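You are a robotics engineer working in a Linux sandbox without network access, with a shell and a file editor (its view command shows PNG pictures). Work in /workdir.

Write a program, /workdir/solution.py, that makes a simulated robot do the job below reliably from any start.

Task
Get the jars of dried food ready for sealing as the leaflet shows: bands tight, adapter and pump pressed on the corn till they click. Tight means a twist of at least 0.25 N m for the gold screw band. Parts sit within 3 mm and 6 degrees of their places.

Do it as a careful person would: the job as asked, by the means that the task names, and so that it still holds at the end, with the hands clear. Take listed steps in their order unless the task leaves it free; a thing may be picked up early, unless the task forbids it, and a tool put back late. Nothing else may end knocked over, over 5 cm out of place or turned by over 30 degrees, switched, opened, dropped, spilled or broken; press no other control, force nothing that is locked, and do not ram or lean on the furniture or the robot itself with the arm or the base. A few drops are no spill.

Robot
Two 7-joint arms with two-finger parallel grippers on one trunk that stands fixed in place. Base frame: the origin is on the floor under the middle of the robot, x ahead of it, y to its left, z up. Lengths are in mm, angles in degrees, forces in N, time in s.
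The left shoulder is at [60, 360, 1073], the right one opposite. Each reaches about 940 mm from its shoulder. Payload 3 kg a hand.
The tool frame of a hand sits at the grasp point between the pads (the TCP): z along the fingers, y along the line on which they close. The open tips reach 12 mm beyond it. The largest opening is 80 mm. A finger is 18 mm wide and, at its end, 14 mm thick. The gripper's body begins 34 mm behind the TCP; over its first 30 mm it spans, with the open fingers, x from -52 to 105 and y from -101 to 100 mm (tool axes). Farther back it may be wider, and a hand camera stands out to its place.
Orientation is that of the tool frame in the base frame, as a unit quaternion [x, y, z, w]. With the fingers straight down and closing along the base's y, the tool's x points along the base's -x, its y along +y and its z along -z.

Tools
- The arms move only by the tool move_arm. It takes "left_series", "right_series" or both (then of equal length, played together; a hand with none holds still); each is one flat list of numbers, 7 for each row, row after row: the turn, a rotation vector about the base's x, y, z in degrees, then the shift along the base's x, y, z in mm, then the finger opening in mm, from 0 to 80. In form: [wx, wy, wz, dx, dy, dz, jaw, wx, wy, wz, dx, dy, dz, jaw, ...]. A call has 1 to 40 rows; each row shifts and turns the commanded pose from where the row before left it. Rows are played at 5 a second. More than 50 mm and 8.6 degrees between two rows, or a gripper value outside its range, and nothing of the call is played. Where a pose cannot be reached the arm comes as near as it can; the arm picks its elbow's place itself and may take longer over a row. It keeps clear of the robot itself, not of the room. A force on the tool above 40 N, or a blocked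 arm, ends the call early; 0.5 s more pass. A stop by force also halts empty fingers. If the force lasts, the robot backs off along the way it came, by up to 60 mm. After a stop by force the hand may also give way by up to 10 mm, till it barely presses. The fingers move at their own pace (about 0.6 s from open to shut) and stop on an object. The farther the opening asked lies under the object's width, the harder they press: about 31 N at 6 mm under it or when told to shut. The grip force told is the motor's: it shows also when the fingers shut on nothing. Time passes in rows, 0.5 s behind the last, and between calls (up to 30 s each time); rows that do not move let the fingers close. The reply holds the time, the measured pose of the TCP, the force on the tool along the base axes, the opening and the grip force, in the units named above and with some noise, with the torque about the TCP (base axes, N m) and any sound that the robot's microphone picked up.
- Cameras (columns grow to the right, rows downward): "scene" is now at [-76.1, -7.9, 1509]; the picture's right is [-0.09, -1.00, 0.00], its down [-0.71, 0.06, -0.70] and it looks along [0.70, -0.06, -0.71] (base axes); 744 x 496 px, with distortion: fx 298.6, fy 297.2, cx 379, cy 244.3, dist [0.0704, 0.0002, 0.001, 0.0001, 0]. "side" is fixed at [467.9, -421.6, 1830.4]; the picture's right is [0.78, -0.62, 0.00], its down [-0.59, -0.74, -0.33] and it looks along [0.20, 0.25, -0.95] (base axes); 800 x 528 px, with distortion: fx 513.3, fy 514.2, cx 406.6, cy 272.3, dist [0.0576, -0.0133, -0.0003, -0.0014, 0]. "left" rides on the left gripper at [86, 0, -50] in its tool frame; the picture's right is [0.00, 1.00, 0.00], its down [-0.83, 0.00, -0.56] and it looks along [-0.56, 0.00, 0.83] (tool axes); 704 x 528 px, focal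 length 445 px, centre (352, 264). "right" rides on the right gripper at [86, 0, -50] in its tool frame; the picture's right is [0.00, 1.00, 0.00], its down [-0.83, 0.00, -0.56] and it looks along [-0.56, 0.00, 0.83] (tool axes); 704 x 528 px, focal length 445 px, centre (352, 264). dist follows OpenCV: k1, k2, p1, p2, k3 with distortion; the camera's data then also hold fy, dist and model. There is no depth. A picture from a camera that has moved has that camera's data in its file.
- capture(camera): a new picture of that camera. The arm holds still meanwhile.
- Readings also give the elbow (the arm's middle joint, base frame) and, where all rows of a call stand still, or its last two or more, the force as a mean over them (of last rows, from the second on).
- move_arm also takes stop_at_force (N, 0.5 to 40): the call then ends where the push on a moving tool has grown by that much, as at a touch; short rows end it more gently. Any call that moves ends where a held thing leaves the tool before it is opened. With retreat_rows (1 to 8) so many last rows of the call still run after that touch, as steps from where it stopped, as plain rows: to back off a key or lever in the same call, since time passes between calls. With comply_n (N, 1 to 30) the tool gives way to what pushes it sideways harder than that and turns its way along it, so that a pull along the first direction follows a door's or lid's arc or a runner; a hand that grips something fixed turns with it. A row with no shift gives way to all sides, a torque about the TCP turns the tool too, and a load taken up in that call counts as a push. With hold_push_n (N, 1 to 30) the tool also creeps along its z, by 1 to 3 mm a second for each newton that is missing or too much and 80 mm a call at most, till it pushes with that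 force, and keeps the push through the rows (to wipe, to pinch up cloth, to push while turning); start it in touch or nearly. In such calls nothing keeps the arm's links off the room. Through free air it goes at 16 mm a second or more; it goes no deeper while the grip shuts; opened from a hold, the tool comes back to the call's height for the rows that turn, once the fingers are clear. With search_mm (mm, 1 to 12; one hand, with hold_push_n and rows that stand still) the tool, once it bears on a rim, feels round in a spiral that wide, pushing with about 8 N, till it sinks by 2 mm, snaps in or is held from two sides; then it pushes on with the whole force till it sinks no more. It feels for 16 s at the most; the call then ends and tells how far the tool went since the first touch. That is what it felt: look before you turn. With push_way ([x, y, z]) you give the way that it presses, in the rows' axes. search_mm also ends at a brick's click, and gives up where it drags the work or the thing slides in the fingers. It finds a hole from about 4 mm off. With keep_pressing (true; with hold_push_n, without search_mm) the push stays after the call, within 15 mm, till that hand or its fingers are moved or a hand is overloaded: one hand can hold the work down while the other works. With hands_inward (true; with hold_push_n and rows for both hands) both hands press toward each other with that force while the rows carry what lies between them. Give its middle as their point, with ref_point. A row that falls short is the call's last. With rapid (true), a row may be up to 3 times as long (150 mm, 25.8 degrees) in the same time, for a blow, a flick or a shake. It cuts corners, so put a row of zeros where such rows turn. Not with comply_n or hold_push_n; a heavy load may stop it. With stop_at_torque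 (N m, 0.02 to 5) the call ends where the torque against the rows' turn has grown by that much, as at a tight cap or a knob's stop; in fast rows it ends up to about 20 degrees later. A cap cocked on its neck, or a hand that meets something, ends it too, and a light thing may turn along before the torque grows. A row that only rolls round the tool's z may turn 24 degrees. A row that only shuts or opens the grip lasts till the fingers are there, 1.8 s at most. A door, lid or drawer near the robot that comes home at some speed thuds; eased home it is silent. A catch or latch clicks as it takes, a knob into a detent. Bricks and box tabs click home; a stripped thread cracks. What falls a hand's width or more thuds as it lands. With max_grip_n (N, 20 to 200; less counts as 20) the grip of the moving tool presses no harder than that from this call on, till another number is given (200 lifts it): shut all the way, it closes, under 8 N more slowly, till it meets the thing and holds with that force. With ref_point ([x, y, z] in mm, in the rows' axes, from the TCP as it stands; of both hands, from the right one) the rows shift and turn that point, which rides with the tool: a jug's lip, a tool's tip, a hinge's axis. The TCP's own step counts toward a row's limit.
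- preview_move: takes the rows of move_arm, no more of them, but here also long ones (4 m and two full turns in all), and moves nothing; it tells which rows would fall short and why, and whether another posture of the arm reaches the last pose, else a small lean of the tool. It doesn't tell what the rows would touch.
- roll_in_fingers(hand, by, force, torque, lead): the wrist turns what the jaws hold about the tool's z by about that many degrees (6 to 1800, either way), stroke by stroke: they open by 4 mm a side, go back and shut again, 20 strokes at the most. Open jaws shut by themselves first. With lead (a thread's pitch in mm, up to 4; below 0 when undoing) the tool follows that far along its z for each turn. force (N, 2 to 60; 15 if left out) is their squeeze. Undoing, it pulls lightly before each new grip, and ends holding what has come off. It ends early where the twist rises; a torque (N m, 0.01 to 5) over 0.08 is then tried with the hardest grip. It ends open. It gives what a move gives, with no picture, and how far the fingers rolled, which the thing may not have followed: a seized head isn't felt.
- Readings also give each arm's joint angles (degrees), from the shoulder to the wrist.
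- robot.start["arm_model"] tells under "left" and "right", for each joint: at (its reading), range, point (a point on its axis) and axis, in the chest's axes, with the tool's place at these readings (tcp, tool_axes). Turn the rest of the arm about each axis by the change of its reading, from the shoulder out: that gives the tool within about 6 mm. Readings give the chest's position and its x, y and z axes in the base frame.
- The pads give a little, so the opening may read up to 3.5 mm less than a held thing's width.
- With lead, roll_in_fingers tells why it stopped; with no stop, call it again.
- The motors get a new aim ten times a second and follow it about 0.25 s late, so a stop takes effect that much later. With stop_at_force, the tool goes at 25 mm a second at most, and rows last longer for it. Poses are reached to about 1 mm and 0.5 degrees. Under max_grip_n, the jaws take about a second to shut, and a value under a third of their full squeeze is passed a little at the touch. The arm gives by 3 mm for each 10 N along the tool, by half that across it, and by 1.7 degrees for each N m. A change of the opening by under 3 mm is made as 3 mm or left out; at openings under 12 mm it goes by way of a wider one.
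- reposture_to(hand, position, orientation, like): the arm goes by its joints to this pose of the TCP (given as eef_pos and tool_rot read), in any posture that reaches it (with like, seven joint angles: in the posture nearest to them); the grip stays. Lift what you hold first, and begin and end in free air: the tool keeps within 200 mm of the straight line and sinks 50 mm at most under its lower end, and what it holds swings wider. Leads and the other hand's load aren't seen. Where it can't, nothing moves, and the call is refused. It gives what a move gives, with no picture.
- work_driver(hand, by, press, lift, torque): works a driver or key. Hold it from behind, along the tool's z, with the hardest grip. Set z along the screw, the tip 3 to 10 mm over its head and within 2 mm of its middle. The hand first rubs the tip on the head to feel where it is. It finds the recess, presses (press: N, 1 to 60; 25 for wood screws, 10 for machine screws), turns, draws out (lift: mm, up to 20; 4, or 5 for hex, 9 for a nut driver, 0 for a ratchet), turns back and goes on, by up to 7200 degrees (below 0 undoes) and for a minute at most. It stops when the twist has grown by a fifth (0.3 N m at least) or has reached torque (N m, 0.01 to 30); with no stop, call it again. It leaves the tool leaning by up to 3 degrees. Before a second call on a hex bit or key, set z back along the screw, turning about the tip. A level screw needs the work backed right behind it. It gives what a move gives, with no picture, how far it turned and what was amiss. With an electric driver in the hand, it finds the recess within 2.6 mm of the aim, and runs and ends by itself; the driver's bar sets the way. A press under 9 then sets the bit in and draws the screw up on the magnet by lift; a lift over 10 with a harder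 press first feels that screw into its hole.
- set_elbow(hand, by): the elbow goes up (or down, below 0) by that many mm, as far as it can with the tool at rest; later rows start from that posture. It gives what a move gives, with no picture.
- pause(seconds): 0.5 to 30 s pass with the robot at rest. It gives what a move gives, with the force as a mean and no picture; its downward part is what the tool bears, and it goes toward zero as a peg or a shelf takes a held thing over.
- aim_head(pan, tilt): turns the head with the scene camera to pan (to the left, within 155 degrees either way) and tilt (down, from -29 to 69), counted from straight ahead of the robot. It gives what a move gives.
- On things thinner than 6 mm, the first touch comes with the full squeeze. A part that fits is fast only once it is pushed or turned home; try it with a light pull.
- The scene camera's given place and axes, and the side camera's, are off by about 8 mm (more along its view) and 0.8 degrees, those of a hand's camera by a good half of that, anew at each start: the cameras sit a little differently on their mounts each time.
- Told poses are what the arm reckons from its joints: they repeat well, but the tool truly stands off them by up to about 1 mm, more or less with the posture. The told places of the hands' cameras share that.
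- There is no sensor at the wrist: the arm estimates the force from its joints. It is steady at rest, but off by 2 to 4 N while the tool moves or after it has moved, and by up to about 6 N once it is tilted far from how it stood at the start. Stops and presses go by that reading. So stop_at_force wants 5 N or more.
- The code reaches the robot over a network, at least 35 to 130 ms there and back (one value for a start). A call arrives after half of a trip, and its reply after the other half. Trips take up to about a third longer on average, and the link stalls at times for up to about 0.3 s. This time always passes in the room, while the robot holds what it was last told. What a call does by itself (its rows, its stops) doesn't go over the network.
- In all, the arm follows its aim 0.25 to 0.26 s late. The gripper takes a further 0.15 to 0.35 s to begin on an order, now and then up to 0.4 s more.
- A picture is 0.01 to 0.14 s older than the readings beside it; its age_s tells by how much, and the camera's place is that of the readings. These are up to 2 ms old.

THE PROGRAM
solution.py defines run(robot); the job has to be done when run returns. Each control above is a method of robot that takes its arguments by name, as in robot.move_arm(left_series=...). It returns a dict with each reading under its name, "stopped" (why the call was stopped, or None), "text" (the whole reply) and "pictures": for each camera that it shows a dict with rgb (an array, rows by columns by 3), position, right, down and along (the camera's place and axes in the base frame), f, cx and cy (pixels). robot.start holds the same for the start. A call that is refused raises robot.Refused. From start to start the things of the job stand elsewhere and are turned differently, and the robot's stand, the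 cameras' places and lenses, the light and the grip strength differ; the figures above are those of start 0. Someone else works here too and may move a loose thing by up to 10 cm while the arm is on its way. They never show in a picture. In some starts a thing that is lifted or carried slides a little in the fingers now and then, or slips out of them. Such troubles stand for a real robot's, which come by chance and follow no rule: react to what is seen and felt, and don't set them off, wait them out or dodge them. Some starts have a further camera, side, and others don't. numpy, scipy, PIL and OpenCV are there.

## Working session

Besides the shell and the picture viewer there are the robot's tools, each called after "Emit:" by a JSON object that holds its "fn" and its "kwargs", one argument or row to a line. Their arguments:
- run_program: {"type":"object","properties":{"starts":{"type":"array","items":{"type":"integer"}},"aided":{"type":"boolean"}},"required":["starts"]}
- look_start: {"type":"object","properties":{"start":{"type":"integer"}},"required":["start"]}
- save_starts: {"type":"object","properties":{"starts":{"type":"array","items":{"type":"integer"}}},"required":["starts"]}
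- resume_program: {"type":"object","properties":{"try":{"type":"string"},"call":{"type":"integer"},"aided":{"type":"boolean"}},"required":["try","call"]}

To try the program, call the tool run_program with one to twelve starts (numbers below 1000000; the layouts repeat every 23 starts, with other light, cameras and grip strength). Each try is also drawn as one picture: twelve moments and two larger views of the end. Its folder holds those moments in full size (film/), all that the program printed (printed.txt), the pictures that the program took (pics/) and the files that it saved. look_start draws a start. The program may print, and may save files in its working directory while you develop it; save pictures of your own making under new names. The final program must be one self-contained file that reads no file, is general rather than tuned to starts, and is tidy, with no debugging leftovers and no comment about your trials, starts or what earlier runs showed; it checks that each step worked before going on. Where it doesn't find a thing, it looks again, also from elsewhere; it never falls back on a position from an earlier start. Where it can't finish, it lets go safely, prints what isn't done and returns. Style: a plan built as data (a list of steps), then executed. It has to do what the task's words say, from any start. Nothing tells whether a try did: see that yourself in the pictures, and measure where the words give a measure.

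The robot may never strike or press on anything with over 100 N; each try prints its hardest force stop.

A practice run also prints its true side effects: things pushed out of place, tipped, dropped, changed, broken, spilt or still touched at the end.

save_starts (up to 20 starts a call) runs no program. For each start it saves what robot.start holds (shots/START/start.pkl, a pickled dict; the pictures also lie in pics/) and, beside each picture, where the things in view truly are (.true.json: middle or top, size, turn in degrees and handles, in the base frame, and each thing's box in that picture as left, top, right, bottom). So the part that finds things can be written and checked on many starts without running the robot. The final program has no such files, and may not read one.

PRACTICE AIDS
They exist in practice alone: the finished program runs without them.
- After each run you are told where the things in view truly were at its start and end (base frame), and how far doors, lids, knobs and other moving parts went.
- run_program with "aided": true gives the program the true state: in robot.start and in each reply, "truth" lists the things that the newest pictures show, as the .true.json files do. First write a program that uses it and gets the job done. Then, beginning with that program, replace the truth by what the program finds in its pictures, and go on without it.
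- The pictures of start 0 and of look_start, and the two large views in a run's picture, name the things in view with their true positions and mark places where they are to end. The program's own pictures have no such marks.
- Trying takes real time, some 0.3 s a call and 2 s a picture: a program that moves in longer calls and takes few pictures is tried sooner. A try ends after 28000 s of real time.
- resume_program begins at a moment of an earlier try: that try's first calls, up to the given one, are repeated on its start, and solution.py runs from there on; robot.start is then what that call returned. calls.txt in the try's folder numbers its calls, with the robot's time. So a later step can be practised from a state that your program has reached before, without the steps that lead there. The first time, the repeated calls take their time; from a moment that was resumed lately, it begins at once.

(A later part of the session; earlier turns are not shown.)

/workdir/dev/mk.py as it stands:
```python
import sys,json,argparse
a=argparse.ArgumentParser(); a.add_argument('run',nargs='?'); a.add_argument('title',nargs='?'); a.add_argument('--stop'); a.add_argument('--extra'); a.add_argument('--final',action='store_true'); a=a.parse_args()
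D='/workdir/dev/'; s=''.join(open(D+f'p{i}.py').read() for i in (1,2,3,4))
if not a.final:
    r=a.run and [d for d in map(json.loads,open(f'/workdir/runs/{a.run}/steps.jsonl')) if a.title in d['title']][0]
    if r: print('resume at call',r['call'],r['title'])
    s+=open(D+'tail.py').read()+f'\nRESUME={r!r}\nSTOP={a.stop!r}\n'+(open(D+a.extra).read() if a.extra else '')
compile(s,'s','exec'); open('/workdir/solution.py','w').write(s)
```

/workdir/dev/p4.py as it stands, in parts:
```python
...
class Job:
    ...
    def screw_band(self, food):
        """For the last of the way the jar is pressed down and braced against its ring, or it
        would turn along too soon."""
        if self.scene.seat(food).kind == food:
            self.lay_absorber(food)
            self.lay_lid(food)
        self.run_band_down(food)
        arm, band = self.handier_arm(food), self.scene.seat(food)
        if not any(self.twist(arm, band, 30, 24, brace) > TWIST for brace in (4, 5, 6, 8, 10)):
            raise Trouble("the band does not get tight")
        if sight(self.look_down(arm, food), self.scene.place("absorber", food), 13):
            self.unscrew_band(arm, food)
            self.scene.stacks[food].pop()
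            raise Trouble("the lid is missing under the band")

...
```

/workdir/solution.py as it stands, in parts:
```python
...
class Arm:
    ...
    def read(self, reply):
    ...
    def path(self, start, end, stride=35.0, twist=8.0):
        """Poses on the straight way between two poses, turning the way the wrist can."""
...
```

```bash
cd /workdir && sed -n 330,663p dev/p1.py; cat dev/tail.py
```

```text
    def project(self, points):
        local = (points - self.place) @ self.axes.T
        return local[..., :2] / np.maximum(local[..., 2:], 1.0) * self.focal + self.centre

    def without(self, clouds):
        """The clear part of the picture, less what lies behind these clouds of points."""
        clear = self.clear.copy()
        for points in clouds:
            pixels = np.clip(self.project(points), -3000, 3000).astype(np.int32)
            cv2.fillConvexPoly(clear, cv2.convexHull(pixels), 0)
            cv2.polylines(clear, [cv2.convexHull(pixels)], True, 0, 7)
        return clear

    def hide(self, *clouds):
        self.clear = self.without(clouds)

    def mask(self, colour):
        if colour not in self.masks:
            self.masks[colour] = self.classify(colour).astype(np.float32)
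        return self.masks[colour]

    def classify(self, colour):
        light = self.lab[..., 0]
        if colour == "grainy":
            along, across = (slope[..., 0] / (light + 15) for slope in self.slopes)
            xx, yy, xy = (cv2.GaussianBlur(m, (0, 0), 4)
                          for m in (along * along, across * across, along * across))
            return xx + yy - np.hypot(xx - yy, 2 * xy) > 0.0004
        if colour == "bright":
            around = cv2.blur(cv2.blur(light, (111, 111)), (111, 111))
            return self.mask("white") * (light > np.minimum(1.08 * around, 98))
        if colour == "white":
            warm = (abs(wrap(self.hue + 60)) < 70) & (self.saturation < 0.17)
            return ((warm | (self.saturation < 0.11)) & (light > 25)) | (self.rgb.min(-1) > 232)
        low, high, pale, deep = COLOURS[colour]
        return (((self.hue - low) % 360 < high - low)
                & (self.saturation > pale) & (self.saturation < deep))


def sample(image, pixels):
    """The image's values at any array of pixel positions; zero outside of it."""
    flat = np.clip(pixels.reshape(-1, 2), -9, 9999).astype(np.float32)
    table = np.resize(flat, (len(flat) // 512 + 1, 512, 2))
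    values = cv2.remap(image, table, None, cv2.INTER_LINEAR).reshape(-1, *image.shape[2:])
    return values[:len(flat)].reshape(pixels.shape[:-1] + image.shape[2:])


def facing(view, points, out, axis, slope):
    normal = out * np.cos(np.radians(slope)) + axis * np.sin(np.radians(slope))
    return (unit(view.place - points) * normal).sum(-1)


def colour_match(view, shape, feet, axis):
    """How well the colours fit a part at each of these places: 1 at best."""
    out = spokes(axis, 16)
    feet = feet[..., None, :]
    counts = {}
    for radius, height, slope, colour in shape.patches:
        points = feet + radius * out + height * axis
        pixels = view.project(points)
        faces = facing(view, points, out, axis, slope) > 0.25
        shown = faces * sample(view.clear, pixels)
        count = np.sum([shown * sample(view.mask(colour), pixels), shown, faces], -1)
        counts[colour] = counts.get(colour, 0) + count
    match = np.min([hits / np.maximum(shown, 0.6 * due + 1)
                    for hits, shown, due in counts.values()], axis=0)
    spill = 0
    for radius, height, colour in shape.beside:
        pixels = view.project(feet + radius * out + height * axis)
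        shown = sample(view.clear, pixels)
        share = (shown * sample(view.mask(colour), pixels)).sum(-1) / (shown.sum(-1) + 1)
        spill = np.maximum(spill, share)
    return match * (1 - spill ** 2)


def outline(view, thing, count=90):
    """Points on the edges that a thing should show, and their normals in the picture."""
    out = spokes(thing.axis, 72)
    cloud = np.concatenate([thing.at(h) + r * out for r, h in thing.shape.hull])
    pixels = view.project(cloud)
    order = cv2.convexHull(pixels.astype(np.float32), returnPoints=False)[:, 0]
    order = np.append(order, order[0])
    sides = np.diff(pixels[order], axis=0)
    run = np.append(0, np.cumsum(np.linalg.norm(sides, axis=1) + 1e-6))
    marks = (np.arange(count) + 0.5) * run[-1] / count
    points = [np.stack([np.interp(marks, run, c) for c in cloud[order].T], -1)]
    tangents = [sides[np.searchsorted(run, marks) - 1]]
    for radius, height, slope in thing.shape.rims:
        rim = thing.at(height) + radius * out
        faces = facing(view, rim, out, thing.axis, slope) > 0.2
        pixels = view.project(rim)
        points.append(rim[faces])
        tangents.append((np.roll(pixels, -1, 0) - np.roll(pixels, 1, 0))[faces])
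    return np.concatenate(points), unit(np.concatenate(tangents))[:, ::-1] * [1, -1]


def edge_strength(view, pixels, normals):
    """How strongly the picture changes along the normals, and not across them."""
    du, dv = (sample(slope, pixels) for slope in view.slopes)
    along = np.linalg.norm(du * normals[..., :1] + dv * normals[..., 1:], axis=-1)
    across = np.linalg.norm(du * normals[..., 1:] - dv * normals[..., :1], axis=-1)
    return np.maximum(along - 1.5 * across, 0) * (sample(view.clear, pixels) > 0.99)


def match_edges(view, thing, reach):
    """Pairs the outline with edges about reach pixels off: points, normals, pixels, share."""
    points, normals = outline(view, thing)
    pixels = view.project(points)
    offsets = np.arange(-2 * reach, 2 * reach + 0.1, 0.25)
    strength = edge_strength(view, pixels[:, None] + offsets[:, None] * normals[:, None],
                             normals[:, None])
    strength = cv2.GaussianBlur(strength, (7, 1), 1.5)
    peak = np.zeros(strength.shape, bool)
    peak[:, 1:-1] = (strength[:, 1:-1] > strength[:, :-2]) & (strength[:, 1:-1] >= strength[:, 2:])
    merit = peak * (strength > 0.6) * np.sqrt(strength) * np.exp(-0.5 * (offsets / reach) ** 2)
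    found = merit.max(1) > 0
    offset = offsets[merit.argmax(1)]
    shown = max((sample(view.clear, pixels) > 0.99).sum(), 0.5 * len(points))
    share = (found & (abs(offset) < 1.3)).sum() / shown / thing.shape.crisp
    return points[found], normals[found], (pixels + offset[:, None] * normals)[found], share


def slide_to_edges(view, thing, reach, ways=FLAT):
    """The thing, shifted along the given ways to where its outline meets most edges."""
    points, normals = outline(view, thing, 60)
    steps = np.linspace(-reach, reach, 2 * min(int(reach / 0.7), 12) + 1)
    shifts = np.array(list(product(steps, repeat=len(ways)))) @ ways
    strength = edge_strength(view, view.project(points + shifts[:, None]), normals)
    return replace(thing, foot=thing.foot + shifts[(strength / (strength + 2)).sum(1).argmax()])


def fit(view, thing, doubt=(30, 30, 0, 0, 0, 10), axes=np.eye(3)):
    """Fits a thing's outline to a picture. doubt: about its place along and turn about the axes."""
    doubt = np.maximum(doubt, 0.01)
    guess, pivot = thing, thing.middle

    def moved(points, change):
        return pivot + axes @ change[:3] + (points - pivot) @ turn(axes @ change[3:]).T

    change = np.zeros(6)
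    for reach in (3, 2, 1.5, 1):
        points, normals, pixels, _ = match_edges(view, thing, reach)
        first = pivot + (points - pivot - axes @ change[:3]) @ turn(axes @ change[3:])
        now = view.project(points)
        rows = np.stack([((view.project(moved(first, change + step)) - now) * normals).sum(1) * 100
                         for step in np.eye(6) / 100], 1)
        misses, step = ((pixels - now) * normals).sum(1), np.zeros(6)
        for _ in range(5):
            weighted = rows.T * 0.3 / (1 + ((misses - rows @ step) / (0.5 * reach)) ** 2)
            step = np.linalg.solve(weighted @ rows + np.diag(doubt ** -2),
                                   weighted @ misses - change / doubt ** 2)
        change = change + step
        thing = replace(guess, foot=moved(guess.foot, change),
                        axis=turn(axes @ change[3:]) @ guess.axis)
    return replace(thing, edges=match_edges(view, thing, 1)[3],
                   colour=float(colour_match(view, thing.shape, thing.foot, thing.axis)))


def sharpest(things):
    return max(things, key=lambda thing: thing.edges)


def sight(view, thing, reach=10):
    """The thing as a picture shows it, within reach of where it should be; None if it does not."""
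    guesses = [slide_to_edges(view, thing, reach)]
    best = sharpest(fit(view, guess) for guess in [thing] + guesses)
    if thing.kind == "pump":
        guesses.append(slide_to_edges(view, thing, reach, view.axes[:2]))
    if best.edges < SEEN or thing.foot[2] < TABLE + BOARD or thing.kind == "pump":
        askew = sharpest(fit(view, guess, (30, 30, 5, 5, 5, 10)) for guess in guesses)
        best = askew if askew.edges > best.edges + 0.15 else best
    if thing.kind in ("lid", "absorber") and best.edges + best.colour < 1.05:
        return None
    return best if best.edges >= SEEN else None


def sight_collar(view, place):
    """A band or the adapter on a jar, whether it is home, rests higher or is cocked; else None."""
    level = [fit(view, slide_to_edges(view, place.over(place.foot, THREAD * step), 5))
             for step in range(4)]
    tilted = [Thing(place.kind, place.at(2 * THREAD), turn(tilt * way) @ UP)
              for tilt, way in product(COCKED, spokes(UP, 16))]
    cocked = [fit(view, slide_to_edges(view, part, 5), (30, 30, 0, 3, 3, 10)) for part in tilted]
    best = sharpest(level + cocked)
    return best if best.edges >= SEEN else None


def end_match(view, pump):
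    """How well the picture shows the pump's two ends, which tell the way it points."""
    points, normals = outline(view, pump)
    ends = abs((points - pump.foot) @ pump.axis - 58) > 38
    strength = edge_strength(view, view.project(points[ends]), normals[ends])
    return (strength / (strength + 2)).mean()


def right_way_round(views, thing):
    """A lying pump looks much the same from either end: this tries both."""
    if thing.kind != "pump" or thing.axis[2] > 0.5:
        return thing
    return max(thing, replace(thing, foot=thing.at(117), axis=-thing.axis), key=lambda pump: sum(
        end_match(view, fit(view, slide_to_edges(view, pump, 3))) for view in views))


def resting_poses(kind):
    """The ways a part may rest: the height of its middle over the floor, and its axis."""
    shape = SHAPES[kind]
    rises = {"lid": (0, LID_STAND), "pump": (PUMP_STAND,)}.get(kind, (0,))
    poses = [(shape.height / 2 + rise, UP) for rise in rises]
    if kind == "pump":
        poses += [(shape.radius, heading(angle)) for angle in range(0, 360, 15)]
    return poses


def find(view, kind, floors, most=8):
    """What looks like this kind of part and rests on one of these floor points."""
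    shape = SHAPES[kind]
    guesses = []
    for height, axis in resting_poses(kind):
        middles = floors + height * UP
        middles = middles[(sample(view.clear, view.project(middles)) > 0)
                          & (unit(view.place - middles)[:, 2] > 0.3)]
        feet = middles - axis * shape.height / 2
        if kind == "pump":
            feet = feet[sample(view.mask("teal"), view.project(feet + 58 * axis))
                        + abs(axis[2]) > 0]
        match = colour_match(view, shape, feet, axis) if len(feet) else np.zeros(1)
        for _ in range(most):
            best = match.argmax()
            if match[best] < 0.4:
                break
            gaps = np.linalg.norm(feet - feet[best], axis=1)
            level_with_it = (gaps < 0.6 * shape.radius) & (match > match[best] - 0.04)
            guesses.append(Thing(kind, feet[level_with_it].mean(0), axis, colour=match[best]))
            match[gaps < 1.3 * shape.radius] = 0
    guesses = sorted(guesses, key=lambda guess: -guess.colour)[:2 * most]
    things = [fit(view, slide_to_edges(view, guess, 8)) for guess in guesses]
    return [thing for thing in things if thing.edges > 0.7 and thing.colour > 0.45]


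def find_parts(views, kinds, floors):
    """The parts that these pictures show. Of two in one place, the one seen more often counts."""
    sightings = [[thing for kind in kinds for thing in find(view, kind, floors)] for view in views]

    def support(thing):
        return thing.score + sum(
            max([other.score - 1.5 for other in seen if other.kind == thing.kind
                 and np.linalg.norm(other.foot - thing.foot) < 4], default=0)
            for seen in sightings)

    kept = []
    for thing in sorted(sum(sightings, []), key=support, reverse=True):
        if not any(thing.overlaps(other) for other in kept):
            kept.append(right_way_round(views, thing))
    return kept


def find_holder(view):
    """Where the colours of the holder's four rings match best, and how well: 1 at best."""
    step = 4
    feet = grid(np.arange(400, 1050, step), np.arange(-500, 450, step), TABLE + BOARD)
    maps = {food: colour_match(view, SHAPES[food + " ring"], feet, UP).astype(np.float32)
            for food in FOODS}
    found = []
    for yaw in range(0, 360, 2):
        match = 0
        for food in FOODS:
            x, y, _ = ring_of(Slab(np.zeros(3), yaw), food).foot / step
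            match = match + cv2.warpAffine(maps[food], np.array([[1, 0, -y], [0, 1, -x]]),
                                           feet.shape[1::-1]) / len(FOODS)
        match = cv2.GaussianBlur(match, (0, 0), 0.6)
        found.append((Slab(feet.reshape(-1, 3)[match.argmax()], yaw), float(match.max())))
    return max(found, key=lambda entry: entry[1])


def rings_in(view, holder, reach, rise):
    """The rings that a picture shows well, each fitted by itself."""
    rings = {food: fit(view, slide_to_edges(view, ring_of(holder, food), reach),
                       (30, 30, rise, 0, 0, 0)) for food in FOODS}
    return {food: ring for food, ring in rings.items() if ring.edges > 0.5 and ring.colour > 0.4}


def holder_under(rings):
    """The holder's pose that goes with two or more of its rings."""
    seen = np.array([complex(*ring.foot[:2]) for ring in rings.values()])
    model = np.array([complex(*RING_CORNERS[food]) for food in rings]) * RING_PITCH / 2
    yaw = np.angle(np.vdot(model - model.mean(), seen))
    middle = (seen - model * np.exp(1j * yaw)).mean()
    return Slab(np.array([middle.real, middle.imag, TABLE + BOARD]), np.degrees(yaw))


def calibrate(views, holder):
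    """The camera's mount and the holder's pose that explain the rings in all these pictures."""
    def unpack(values):
        return values[:6], Slab(holder.middle + [*values[6:8], 0], holder.yaw + values[8])

    def misses(values, pairs):
        mount, board = unpack(values)
        errors = [mount / [5, 5, 8, 0.6, 0.6, 0.6]]
        for view, food, offsets, normals, pixels in pairs:
            view.remount(mount)
            seen = view.project(ring_of(board, food).foot + offsets)
            errors.append(((seen - pixels) * normals).sum(1))
        return np.concatenate(errors)

    values = np.zeros(9)
    for reach, rise in ((20, 8), (6, 2), (2, 0.5)):
        mount, board = unpack(values)
        pairs = []
        for view in views:
            view.remount(mount)
            for food, ring in rings_in(view, board, reach, rise).items():
                points, normals, pixels, _ = match_edges(view, ring, 1)
                top = points[:, 2] > ring.middle[2]
                pairs.append((view, food, points[top] - ring.foot, normals[top], pixels[top]))
        result = least_squares(misses, values, args=(pairs,), loss="soft_l1", f_scale=0.5)
        values = result.x
    return (*unpack(values), len(pairs), float(np.median(abs(result.fun))))


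def find_tray(views, cells):
    """Where a tray's rim best parts the wood from the rest on a grid, and how well: 1 at best."""
    step = cells[1, 0, 0] - cells[0, 0, 0]
    shown = [sample(view.clear, view.project(cells)) for view in views]
    votes = [1 - 2 * sample(view.mask("wood"), view.project(cells)) for view in views]
    metal = (np.multiply(shown, votes).sum(0) / np.maximum(sum(shown), 1)).astype(np.float32)
    around = grid(*[np.arange(-250 // step, 250 // step + 1) * step] * 2, 0)
    found = []
    for yaw in range(180):
        outside = Slab(np.zeros(3), yaw, TRAY_HALF).distance(around)
        template = -np.sign(outside) * (abs(outside) < 12)
        match = cv2.filter2D(metal, -1, template, borderType=cv2.BORDER_CONSTANT)
        tray = Slab(cells.reshape(-1, 3)[match.argmax()], yaw, TRAY_HALF)
        found.append((tray, float(match.max() / abs(template).sum())))
    return max(found, key=lambda entry: entry[1])


# ======== dev only ========
import json, traceback, time
np.set_printoptions(precision=1,suppress=True,linewidth=200)
LOG=None
def log(*a):
    global LOG
    LOG=LOG or open('log.txt','w'); print(*a,file=LOG,flush=True)
KIND={'gold jar lid':'lid','gold screw band':'band','oxygen absorber':'absorber','teal jar adapter':'adapter',**{'jar of dried '+f:f for f in FOODS}}
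class Spy:
    def __init__(s,r):
        s.r=r; s.start=dict(r.start); s.Refused=r.Refused; s.n=0; s.truth=[]; s.looks=open('looks.jsonl','w')
        if 'left' not in (s.start.get('pictures') or {}) or 'right' not in s.start['pictures']: s.start['pictures']={k:{'rgb':np.full((9,9,3),99,np.uint8)} for k in ('left','right')}
    def __getattr__(s,n):
        def f(**k):
            o=getattr(s.r,n)(**k); s.n+=1; s.last=o
            if n=='capture':
                s.truth=o.get('truth') or []; a={b.name:b for b in JOB.arms}.get(k['camera']); log(f' #{s.n} LOOK {k["camera"]}')
                if a: print(json.dumps(dict(n=s.n,arm=a.name,width=a.width,pose=[a.pose.position.tolist(),a.pose.rotation.tolist()],state=dump(JOB),truth=[{q:t[q] for q in t if q in('name','centre','yaw','size','tilt')} for t in s.truth]),default=lambda x:np.asarray(x).tolist()),file=s.looks,flush=True)
            else:
                h=k.get('hand') or ('left' if 'left_series' in k else 'right'); g=lambda q:np.array(o[h+'_'+q])
                opt={q:v for q,v in k.items() if 'series' not in q and q not in('push_way','position','orientation','like','hand')}
                extra=[l for l in o['text'].splitlines() if 'heard' in l or 'search' in l or 'felt' in l]
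                log(f' #{s.n} {o["clock"]:.0f}s {h[0]} {n[:4]}{len(k.get(h+"_series",[]))//7}',*[f'{q}={v}' for q,v in opt.items()],g('eef_pos'),'F',g('contact_force').round().astype(int),'Tz %.2f w %.1f'%(g('wrist_torque')[2],g('gripper_width')),'j3 %d ey %d'%(g('joint angles')[2],g('elbow')[1]),(o['stopped'] or '').replace('stopped in ','').replace(' hand)',')').replace('the force on the tool changed by as much','TOUCH')[:46],*extra)
            return o
        return f
def T2(t): return t and [t.kind,t.foot.tolist(),t.axis.tolist()]
def S2(s): return s and [s.middle.tolist(),float(s.yaw),list(map(float,s.half))]
def dump(job):
    sc=job.scene
    return dict(holder=S2(sc.holder),trays=[S2(t) for t in sc.trays],loose=[T2(t) for t in sc.loose],lid_stands=[T2(t) for t in sc.lid_stands],stacks={f:[T2(t) for t in s] for f,s in sc.stacks.items()},arms={a.name:dict(mount=a.mount.tolist(),cast=a.cast.tolist(),jaw=float(a.jaw),load=T2(a.load)) for a in job.arms})
def restore(job,d):
    T=lambda t: t and Thing(t[0],np.array(t[1]),np.array(t[2])); S=lambda s: s and Slab(np.array(s[0]),s[1],tuple(s[2])); sc=job.scene
    sc.holder=S(d['holder']); sc.trays=[S(t) for t in d['trays']]; sc.loose=[T(t) for t in d['loose']]; sc.lid_stands=[T(t) for t in d.get('lid_stands',[])]
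    if 'stacks' in d: sc.stacks={f:[T(t) for t in s] for f,s in d['stacks'].items()}
    elif sc.holder:
        sc.set_holder(sc.holder)
        for f in FOODS: sc.stacks[f]+=[sc.place(k,f) for k in d['done'][f]]
    for a in job.arms:
        e=d['arms'][a.name]; a.mount=np.array(e['mount']); a.cast=np.array(e['cast'],np.float32); a.jaw=e['jaw']; a.load=T(e['load'])
def err(t):
    c=[np.array(q['centre']) for q in SPY.truth if KIND.get(q['name'],'pump' if 'pump' in q['name'] else '')==t.kind]
    if not c: return ''
    e=min((t.middle-q for q in c),key=np.linalg.norm)
    return f'err {e}' if np.linalg.norm(e)<25 else ''
def show(t): return t and f'{t.kind} {t.middle} tilt {np.linalg.norm(swing(UP,t.axis)):.1f}@{bearing(t.axis):.0f} e{t.edges:.2f} c{t.colour:.2f} {err(t)}'
def hook(owner,name,after):
    f=owner[name] if isinstance(owner,dict) else getattr(owner,name)
    def g(*a,**k):
        o=f(*a,**k); after(o,*a,**k); return o
    owner.__setitem__(name,g) if isinstance(owner,dict) else setattr(owner,name,g)
G=globals()
hook(Job,'survey',lambda o,j,a,t: log('   survey',a.name,t,' '.join(f'{t.kind[:4]}{t.edges:.1f}'+(f'{t.middle}@{bearing(t.axis):.0f}' if t.kind=='pump' else '') for t in j.scene.loose if (t.middle[1]-j.scene.holder.middle[1])*a.side>0)))
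hook(Job,'twist',lambda o,j,*a: log('   twist',(a[0].name[0],*a[2:]),'%.2f'%o))
hook(Trouble,'__init__',lambda o,s,m: log('   !! TROUBLE',m))
hook(G,'sight_collar',lambda o,*a: log('   band',show(o)))
hook(G,'sight',lambda o,v,t,*a,**k: a==(7,) or log('   sight',show(o) or f'NONE {t.kind} {t.middle}',o and f'moved {o.middle-t.middle}'))
hook(G,'find_tray',lambda o,*a: log('   tray',o[0].middle,o[0].yaw,round(o[1],2)))
hook(G,'plan_pull',lambda o,*a: log('   pull',o))
hook(G,'find_holder',lambda o,*a: log('   holder',o[0].middle,o[0].yaw,round(o[1],2)))
hook(G,'holder_under',lambda o,r: log('   holder_under',o.middle,round(o.yaw,1),len(r)))
hook(G,'calibrate',lambda o,*a: log('   cal',np.round(o[0],2).tolist(),o[1].middle,round(o[1].yaw,1),o[2],round(o[3],2)))
hook(G,'plan_grasp',lambda o,s,a,t,p: log('   grasp %.0f'%o.cost,o.arm and (o.arm.name,o.thing.middle,'lean %.0f roll %.0f'%(lean_of(o.pose),o.arm.wrist(o.pose)[1]))))
hook(Arm,'find_load',lambda o,a,v: log('   load',a.load.at(HOLDS[a.load.kind].grips[0][0]),'pitch %.1f'%np.degrees(np.arctan2(a.load.axis[0],-a.load.axis[2])),show(a.pose.carrying(a.load))))
_attempt=attempt
def attempt(job,step,refused):
    global JOB
    JOB=job
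    if RESUME and step is PLAN[0]: restore(job,RESUME['state'])
    log(f'== {step.title} (call {SPY.n})'); print(json.dumps(dict(call=SPY.n,title=step.title,state=dump(job))),file=open('steps.jsonl','a'))
    try: ok=_attempt(job,step,refused)
    except Exception: print(traceback.format_exc()[-900:]); return False
    return ok
_run=run
def run(robot):
    global SPY
    SPY=Spy(robot)
    if RESUME: SPY.n=RESUME['call']; del PLAN[:[s.title for s in PLAN].index(RESUME['title'])]
    if STOP: del PLAN[[STOP in s.title for s in PLAN].index(True):]
    _run(SPY)
```

```bash
cd /workdir && awk '/== screw a band on the beets/,/== press the adapter/' runs/092_start136/log.txt | cut -c1-190; awk '/== screw a band on the peas/,/== screw a band on the carrots/' runs/092_start136/log.txt | cut -c1-190
```

```text
== screw a band on the beets (call 327)
   grasp 113 ('right', array([ 816.5, -523.9,  752.9]), 'lean 10 roll -73')
 #328 655s r move27 [ 808.6 -515.8  828.8] F [0 0 3] Tz 0.01 w 80.1 j3 -21 ey -361 
 #329 LOOK right
   sight band [ 817.5 -523.5  752.9] tilt 0.0@167 e0.70 c1.00 err [ 0.5  1.5 -0.1] moved [1.1 0.4 0. ]
 #330 658s r move15 stop_at_force=8 [ 816.8 -523.1  763.8] F [ 1 -1  2] Tz 0.02 w 80.1 j3 -20 ey -373 
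 #331 660s r move2 max_grip_n=200 [ 816.6 -523.6  763.5] F [ 0 -1  2] Tz 0.03 w 71.0 j3 -19 ey -373 
 #332 661s r move2 max_grip_n=200 [ 816.6 -523.6  763.5] F [ 0 -1  2] Tz 0.01 w 71.0 j3 -19 ey -373 
 #333 666s r move20 [ 740.2 -152.4  937.6] F [0 0 2] Tz -0.07 w 70.3 j3 1 ey -296 
 #334 LOOK right
   load [ 0.6  0.2 10.8] pitch -10.8 band [ 740.8 -151.2  926.3] tilt 0.9@33 e0.80 c0.66 err [-0.2  1.8 -0.7]
   sight lid [ 728.  -166.9  857.2] tilt 0.0@107 e0.92 c1.00 err [-0.   1.1  0.2] moved [-0.1  0.3  0. ]
   sight lid [ 728.  -166.9  857.2] tilt 0.0@107 e0.92 c1.00 err [-0.   1.1  0.2] moved [-0.1  0.3  0. ]
 #335 668s r move4 [ 727.  -168.   884.9] F [-2  0  3] Tz 0.03 w 70.3 j3 1 ey -300 
 #336 669s r move3 stop_at_force=6 [ 727.1 -168.4  872.8] F [ 1 -2  2] Tz 0.04 w 70.3 j3 2 ey -299 
 #337 LOOK right
   load [-0.   0.3 10.9] pitch -10.8 band [ 728.2 -166.7  861.6] tilt 0.2@-13 e0.89 c0.11 err [ 0.2  2.3 -0.4]
 #338 671s r move2 [ 727.3 -167.4  872.9] F [ 1 -2  2] Tz 0.05 w 80.1 j3 2 ey -299 
 #339 672s r move4 [ 719.9 -177.   936.4] F [0 0 0] Tz -0.10 w 80.1 j3 2 ey -309 
 #340 LOOK right
   band band [ 728.5 -166.3  856.3] tilt 0.0@76 e0.86 c0.11 err [0.5 1.7 0.3]
 #341 677s r move20 [ 727.8 -167.3  927.6] F [-2 -2  1] Tz -0.05 w 80.1 j3 23 ey -340 
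 #342 681s r move15 stop_at_force=8 [ 728.8 -165.8  859. ] F [-1 -2  1] Tz 0.02 w 80.1 j3 21 ey -338 
 #343 683s r move2 max_grip_n=200 [ 728.8 -166.1  859.2] F [ 0 -1  1] Tz -0.03 w 71.8 j3 21 ey -338 
 #344 684s r move2 max_grip_n=200 [ 728.8 -166.1  859.2] F [ 0 -1  1] Tz -0.04 w 71.8 j3 21 ey -338 
 #345 692s r move40 hold_push_n=8 stop_at_torque=0.75 [ 728.1 -167.4  854.1] F [ 0 -2  5] Tz -0.09 w 71.8 j3 -24 ey -224 
 #346 693s r move1 [ 728.2 -167.3  854.1] F [ 0 -1  3] Tz -0.10 w 71.8 j3 -24 ey -225 
 #347 694s r move2 [ 727.2 -167.   852.2] F [0 0 2] Tz -0.12 w 80.1 j3 -24 ey -224 
 #348 695s r move1 [ 727.6 -167.3  854.5] F [0 1 1] Tz -0.16 w 80.1 j3 -24 ey -224 
 #349 696s r move2 [ 727.6 -167.3  854.5] F [0 1 2] Tz -0.16 w 80.1 j3 -24 ey -224 
 #350 697s r move4 [ 727.4 -166.2  920. ] F [ 0 -1  2] Tz -0.14 w 80.1 j3 -26 ey -234 
   twist ('r', 270, 8) 0.03
 #351 LOOK right
   band band [ 728.1 -168.2  851.5] tilt 0.0@-62 e0.76 c0.09 err [-0.9  0.8 -0.5]
 #352 702s r move18 [ 727.9 -168.1  921.8] F [ 0 -1  0] Tz -0.01 w 80.1 j3 -3 ey -285 
 #353 706s r move15 stop_at_force=8 [ 728.2 -168.2  857. ] F [-1  0  1] Tz 0.05 w 80.1 j3 -2 ey -280 
 #354 708s r move2 max_grip_n=200 [ 728.4 -168.2  856.9] F [0 1 1] Tz 0.04 w 70.3 j3 -2 ey -280 
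 #355 708s r move2 max_grip_n=200 [ 728.3 -168.2  856.9] F [0 0 1] Tz 0.03 w 70.3 j3 -2 ey -280 
 #356 712s r move16 hold_push_n=24 stop_at_torque=0.75 [ 726.9 -168.4  855.6] F [ 3 -6 24] Tz 0.37 w 70.3 j3 -7 ey -268 
 #357 713s r move2 [ 726.8 -168.5  855.6] F [ 2 -4 18] Tz 0.17 w 70.3 j3 -7 ey -269 
 #358 715s r move2 [ 726.7 -168.5  855.6] F [ 0 -1  3] Tz 0.00 w 80.1 j3 -7 ey -269 
 #359 716s r move3 [ 727.3 -168.4  854. ] F [0 0 1] Tz 0.01 w 80.1 j3 -7 ey -268 
 #360 717s r move2 [ 727.2 -168.3  853.9] F [0 0 2] Tz 0.01 w 80.1 j3 -7 ey -268 
 #361 719s r move4 [ 726.6 -168.5  918.2] F [ 0 -1  0] Tz 0.14 w 80.1 j3 -7 ey -276 
   twist ('r', 30, 24, 4) 0.37
 #362 LOOK right
   sight NONE absorber [ 728.1 -168.2  835. ] None
== press the adapter on the corn (call 362)
== screw a band on the peas (call 247)
   grasp 19 ('right', array([ 717.4, -519.4,  752.9]), 'lean 0 roll 89')
 #248 492s r move14 [ 717.  -519.4  823.1] F [ 0 -1  0] Tz -0.09 w 80.1 j3 10 ey -450 
 #249 LOOK right
   sight band [ 718.  -518.4  751.2] tilt 0.2@-70 e0.90 c1.00 err [-0.   1.6 -1.8] moved [ 0.6  1.  -1.7]
 #250 495s r move15 stop_at_force=8 [ 718.3 -518.   757.2] F [-3  0  2] Tz -0.14 w 80.1 j3 9 ey -456 
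 #251 497s r move2 max_grip_n=200 [ 718.3 -518.1  757.1] F [-3  0  2] Tz -0.13 w 71.8 j3 9 ey -456 
 #252 498s r move2 max_grip_n=200 [ 718.3 -518.1  757.1] F [-3  0  2] Tz -0.13 w 71.8 j3 9 ey -456 
 #253 503s r move19 [615.7 -47.8 932.7] F [-1  0  0] Tz 0.06 w 71.8 j3 12 ey -280 
 #254 LOOK right
   load [ 0.7 -0.1  4.6] pitch -0.9 band [615.4 -48.4 927.6] tilt 0.9@56 e0.87 c0.31 err [ 0.4  1.6 -0.4]
   sight lid [603.4 -63.3 857.2] tilt 0.0@-143 e0.83 c1.00 err [-0.6  0.7  0.2] moved [ 0.4 -0.4  0. ]
   sight lid [603.4 -63.3 857.2] tilt 0.0@-143 e0.83 c1.00 err [-0.6  0.7  0.2] moved [ 0.4 -0.4  0. ]
 #255 505s r move4 [603.7 -62.7 878.9] F [0 0 2] Tz -0.03 w 71.8 j3 11 ey -279 
 #256 506s r move3 stop_at_force=6 [604.  -62.8 867.2] F [1 0 2] Tz -0.03 w 71.8 j3 11 ey -278 
 #257 LOOK right
   load [ 1.4 -0.   3.5] pitch 0.5 band [603.2 -63.9 863.2] tilt 1.4@-132 e0.83 c0.19 err [-0.8  1.1  0.2]
 #258 508s r move2 [604.  -62.9 867.3] F [0 0 2] Tz -0.04 w 80.1 j3 11 ey -277 
 #259 509s r move4 [603.6 -63.5 931.8] F [2 1 1] Tz -0.10 w 80.1 j3 12 ey -287 
 #260 LOOK right
   band band [602.7 -62.7 856.3] tilt 0.0@58 e0.81 c0.11 err [-0.3  1.3  0.3]
 #261 514s r move20 [603.4 -63.3 925.5] F [0 1 1] Tz -0.02 w 80.1 j3 35 ey -328 
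 #262 518s r move15 stop_at_force=8 [603.2 -63.2 861.1] F [ 0 -2  2] Tz 0.02 w 80.1 j3 32 ey -323 
 #263 520s r move2 max_grip_n=200 [603.3 -63.3 861.1] F [ 0 -1  1] Tz 0.03 w 71.0 j3 32 ey -324 
 #264 521s r move2 max_grip_n=200 [603.3 -63.3 861.1] F [ 0 -1  1] Tz 0.02 w 71.0 j3 32 ey -324 
 #265 529s r move40 hold_push_n=8 stop_at_torque=0.75 [602.8 -63.  856.3] F [ 0 -4  5] Tz 0.01 w 70.7 j3 -15 ey -220 
 #266 530s r move1 [602.7 -63.  856.3] F [ 1 -4  4] Tz 0.02 w 70.7 j3 -15 ey -220 
 #267 531s r move2 [602.3 -63.  854.7] F [ 0 -4  1] Tz -0.01 w 80.1 j3 -15 ey -220 
 #268 532s r move1 [602.3 -62.8 856.8] F [ 1 -2  0] Tz -0.02 w 80.1 j3 -15 ey -220 
 #269 533s r move2 [602.4 -62.7 857. ] F [ 1 -2  0] Tz -0.02 w 80.1 j3 -15 ey -221 
 #270 534s r move4 [602.2 -62.8 922.6] F [ 0 -2  0] Tz 0.04 w 80.1 j3 -16 ey -238 
   twist ('r', 270, 8) 0.02
 #271 LOOK right
   band band [602.4 -63.5 851.5] tilt 0.0@59 e0.80 c0.10 err [-0.6  0.5 -0.5]
 #272 539s r move16 [602.4 -64.2 920.3] F [0 1 2] Tz -0.10 w 80.1 j3 3 ey -272 
 #273 542s r move15 stop_at_force=8 [602.4 -64.4 855.7] F [-2  0  1] Tz -0.12 w 80.1 j3 2 ey -256 
 #274 544s r move2 max_grip_n=200 [602.3 -64.2 855.9] F [-1  1  2] Tz -0.12 w 71.4 j3 2 ey -256 
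 #275 545s r move2 max_grip_n=200 [602.3 -64.2 855.9] F [-1  0  2] Tz -0.13 w 71.4 j3 2 ey -256 
 #276 549s r move16 hold_push_n=24 stop_at_torque=0.75 [603.4 -63.3 853.1] F [-8  2 24] Tz 0.38 w 70.7 j3 -3 ey -244 
 #277 550s r move2 [603.2 -63.3 853. ] F [-5  2 15] Tz 0.24 w 70.7 j3 -3 ey -244 
 #278 552s r move2 [603.2 -63.5 853. ] F [-2  0  2] Tz 0.05 w 80.1 j3 -3 ey -244 
 #279 553s r move3 [602.7 -63.7 852.4] F [-1  0  0] Tz -0.01 w 80.1 j3 -3 ey -244 
 #280 554s r move2 [602.8 -63.7 852.4] F [-1  0  0] Tz 0.00 w 80.1 j3 -3 ey -244 
 #281 555s r move4 [602.4 -63.9 917.9] F [0 0 2] Tz -0.12 w 80.1 j3 -3 ey -261 
   twist ('r', 30, 24, 4) 0.33
 #282 556s r move4 [602.4 -63.8 921. ] F [0 0 0] Tz -0.06 w 80.1 j3 1 ey -268 
 #283 560s r move15 stop_at_force=8 [602.6 -63.6 855.8] F [ 0 -1  1] Tz -0.10 w 80.1 j3 1 ey -256 
 #284 562s r move2 max_grip_n=200 [602.8 -63.7 856. ] F [ 0 -2  1] Tz -0.10 w 70.7 j3 1 ey -256 
 #285 563s r move2 max_grip_n=200 [602.8 -63.7 856. ] F [ 0 -2  1] Tz -0.08 w 70.7 j3 1 ey -256 
 #286 567s r move16 hold_push_n=24 stop_at_torque=0.75 [603.5 -63.7 854.3] F [-6  1 24] Tz 0.38 w 70.3 j3 -2 ey -247 
 #287 568s r move2 [603.4 -63.7 854.3] F [-2  2 16] Tz 0.06 w 70.3 j3 -2 ey -246 
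 #288 570s r move2 [603.2 -63.9 854.3] F [-1 -1  1] Tz -0.13 w 80.1 j3 -2 ey -246 
 #289 571s r move3 [602.  -63.9 853.8] F [0 1 1] Tz -0.13 w 80.1 j3 -3 ey -245 
 #290 572s r move2 [602.  -63.8 853.9] F [0 1 1] Tz -0.12 w 80.1 j3 -3 ey -245 
 #291 573s r move4 [601.2 -63.7 919.1] F [-1 -1  0] Tz 0.01 w 80.1 j3 -3 ey -261 
   twist ('r', 30, 24, 5) 0.51
 #292 LOOK right
   sight NONE absorber [602.4 -63.5 835. ] None
== screw a band on the carrots (call 292)
```

```bash
cd /workdir && cat dev/x18.py; echo ------; cat dev/x20.py; echo -----; cat dev/dy.py
```

```text
ATTEMPTS=3
OUT=open('exp.jsonl','w')
def state(food,T):
    j=[t for t in T or [] if t['name'].endswith('dried '+food)]
    if not j: return None
    j=j[0]; o=[t for t in T if 'absorber' in t['name'] and apart(t['centre'],j['centre'])<35]; l=[t for t in T if 'lid' in t['name'] and apart(t['centre'],j['centre'])<35]
    return dict(jar=j['centre'],yaw=j.get('yaw'),tilt=j.get('tilt'),ab=o[0]['centre'] if o else None,aby=o[0].get('yaw') if o else None,lid=l[0]['centre'] if l else None)
def cycle(job,food,mode,rng):
    arm=job.right; band=job.scene.seat(food); R=dict(mode=mode,food=food,ph=[]); angle,force,brace=30,24,rng.choice([6,6,7,8])
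    def rec(name):
        o=SPY.last; R['ph'].append(dict(name=name,n=SPY.n,F=o.get('right_contact_force'),T=o.get('right_wrist_torque'),p=o.get('right_eef_pos'),heard=[l for l in (o.get('text') or '').splitlines() if 'heard' in l],t=state(food,o.get('truth'))))
    point=band.at(13)+[*rng.normal(0,.4,2),0]; inward=unit(at_height(job.scene.holder.middle-band.foot,0)); R['brace']=brace
    start=arm.across(point,inward).turned(angle/2*UP,point); arm.jaw=OPEN
    if arm.aim.position[2]>point[2]+30: arm.move(start.backed(HOVER))
    arm.move(start.backed(8),start); rec('in'); arm.set_jaws(0,max_grip_n=200); rec('shut')
    strokes=[start]*7+[start.turned(-s*angle*UP,start.position) for s in np.linspace(0,1,6+abs(angle)//10)]
    br=brace*inward; out=0.11*force*unit(at_height(arm.aim.position-arm.shoulder,0))
    poses=[p.shifted(br*np.clip(r/6-.5,0,1)-out*min(1,r/3)) for r,p in enumerate(strokes,1)]
    R['stopped']=arm.play(poses,hold_push_n=force,push_way=[0,0,-1],stop_at_torque=MOST_TWIST); rec('push')
    give=.5*force*UP+.85*(out-br)
    if not R['stopped']:
        arm.play(arm.path(arm.aim,arm.aim.shifted(.4*give),3)); rec('ease')
        if mode: arm.set_jaws(OPEN); rec('open')
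        arm.play(arm.path(arm.aim,arm.aim.shifted(.6*give),3)); rec('ease2')
    if not mode or R['stopped']: arm.give_way(); arm.set_jaws(OPEN); rec('open')
    arm.move(arm.aim.backed(14),stride=20)
    SPY.capture(camera='right'); rec('end')
    print(json.dumps(R,default=lambda x:np.asarray(x).tolist()),file=OUT,flush=True)
def experiment(job,food):
    job.run_band_down(food); rng=np.random.default_rng()
    for k in range(36):
        cycle(job,food,(k//6)%2,rng)
        if k%6==5:
            job.right.move(job.right.aim.backed(50)); b=job.find_on('band',food)
            if b: job.scene.set_stack(food,b.middle)
PLAN[5:]=[s for s in PLAN[5:17] if 'corn' not in s.title]+[Step('screw a band on the '+f,experiment,(f,)) for f in FOODS if f!='corn']
------

def lidless(job,food):
    job.run_band_down(food); sc=job.scene
    sc.stacks[food].insert(-1,sc.place('lid',food)); sc.loose.remove([t for t in sc.loose if t.kind=='lid'][0])
PLAN[5:]=[s for s in PLAN[5:13] if 'corn' not in s.title]+[Step('lay a lid on the beets',Job.lay_lid,('beets',))]+[s for f in ('peas','carrots') for s in (Step('lidless',lidless,(f,)),Step('screw a band on the '+f,Job.screw_band,(f,)))]+[Step('screw a band on the beets',Job.screw_band,('beets',))]
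-----
import json,sys,re,glob,numpy as np,collections
stat=collections.defaultdict(list)
for run in sorted(sum([glob.glob(f'/workdir/runs/{p}*/looks.jsonl') for p in sys.argv[1:]],[])):
    run=run[:-12]
    L=[json.loads(l) for l in open(run+'/looks.jsonl')]; S=[json.loads(l) for l in open(run+'/steps.jsonl')]
    calls={int(m.group(1)):l for l in open(run+'/log.txt') for m in [re.match(r' #(\d+) ',l)] if m}; last={}
    for d in L:
        for j in d['truth']:
            if 'dried' not in j['name']: continue
            for a in d['truth']:
                e=np.array(a['centre'])-j['centre']; k=j['name'][13:]
                if 'absorber' in a['name'] and np.hypot(*e[:2])<20 and e[2]<40:
                    e=complex(*e[:2])*np.exp(-1j*np.radians(j['yaw'])); y=a['yaw']-j['yaw']
                    if k in last:
                        n0,e0,y0,j0=last[k]; acts=[]; mine=False
                        for n in range(n0,d['n']):
                            t=[s['title'] for s in S if s['call']<n][-1]; c=calls.get(n,'')
                            if 'absorber' in t and k in t: mine=True
                            if 'absorber' in t or not (k in t or (k=='corn' and 'pump' in t)): continue
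                            w=t.split()[2]
                            m=re.search(r'hold_push_n=(\d+)',c)
                            if m: acts.append(w+'P'+m.group(1)+('S' if 'row ' in c else ''))
                            elif 'force=6' in c and 'TOUCH' in c: acts.append(w+'T')
                        key=' '.join(f'{a}' for a,c in collections.Counter(acts).items()) or 'none'
                        if not mine: stat[key].append((abs(e-e0),(y-y0+180)%360-180,(j['yaw']-j0+180)%360-180,run.split('/')[-1].replace('_start','_')+'#%d'%d['n']))
                    last[k]=(d['n'],e,y,j['yaw'])
for k,v in sorted(stat.items()): print(k,len(v),'rms %.1f'%np.sqrt(np.mean([x[0]**2 for x in v])),'yaw>1:',sum(abs(x[1])>1 for x in v),*['%.1f,y%d,j%d:%s'%x for x in sorted(v)[::-1] if x[0]>2.2 or abs(x[1])>1][:14])
```

```bash
cd /workdir && python - <<'E'
import sys; sys.path.insert(0,'dev')
p='dev/p4.py'; s=open(p).read()
a='''        """For the last of the way the jar is pressed down and braced against its ring, or it
        would turn along too soon."""
'''
b='''        """For the last of the way the jar is pressed down and braced against its ring, or it
        would turn along too soon. An absorber that then shows through the band means no lid."""
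'''
assert s.count(a)==1; open(p,'w').write(s.replace(a,b))
E
cat > dev/lint.py <<'E'
import ast,re,collections
s=open('/workdir/solution.py').read(); t=ast.parse(s)
print('lines',s.count('\n'),'long',[i+1 for i,l in enumerate(s.splitlines()) if len(l)>100])
names=collections.Counter(re.findall(r'[A-Za-z_]\w*',s)); defs=set()
for n in ast.walk(t):
    if isinstance(n,(ast.FunctionDef,ast.ClassDef)): defs.add(n.name)
    if isinstance(n,ast.Name) and isinstance(n.ctx,ast.Store): defs.add(n.id)
    if isinstance(n,ast.alias): defs.add(n.asname or n.name)
    if isinstance(n,ast.Attribute) and isinstance(n.ctx,ast.Store): defs.add(n.attr)
print('used once',[d for d in defs if names[d]<2])
for f in ast.walk(t):
    if isinstance(f,ast.FunctionDef):
        st={n.id for n in ast.walk(f) if isinstance(n,ast.Name) and isinstance(n.ctx,ast.Store)}|{a.arg for a in f.args.args}
        ld={n.id for n in ast.walk(f) if isinstance(n,ast.Name) and isinstance(n.ctx,ast.Load)}
        if st-ld-{'_','self'}: print('unused in',f.name,st-ld-{'_','self'})
print('suspects',re.findall(r'open\(|truth|debug|TODO|json|pickle|trial',s))
E
python dev/mk.py --final && python dev/lint.py && cp solution.py dev/final_093.py && mkdir -p dev/bak093 && cp dev/p[1-4].py dev/bak093/
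```

```text
lines 1880 long []
used once []
suspects []
```

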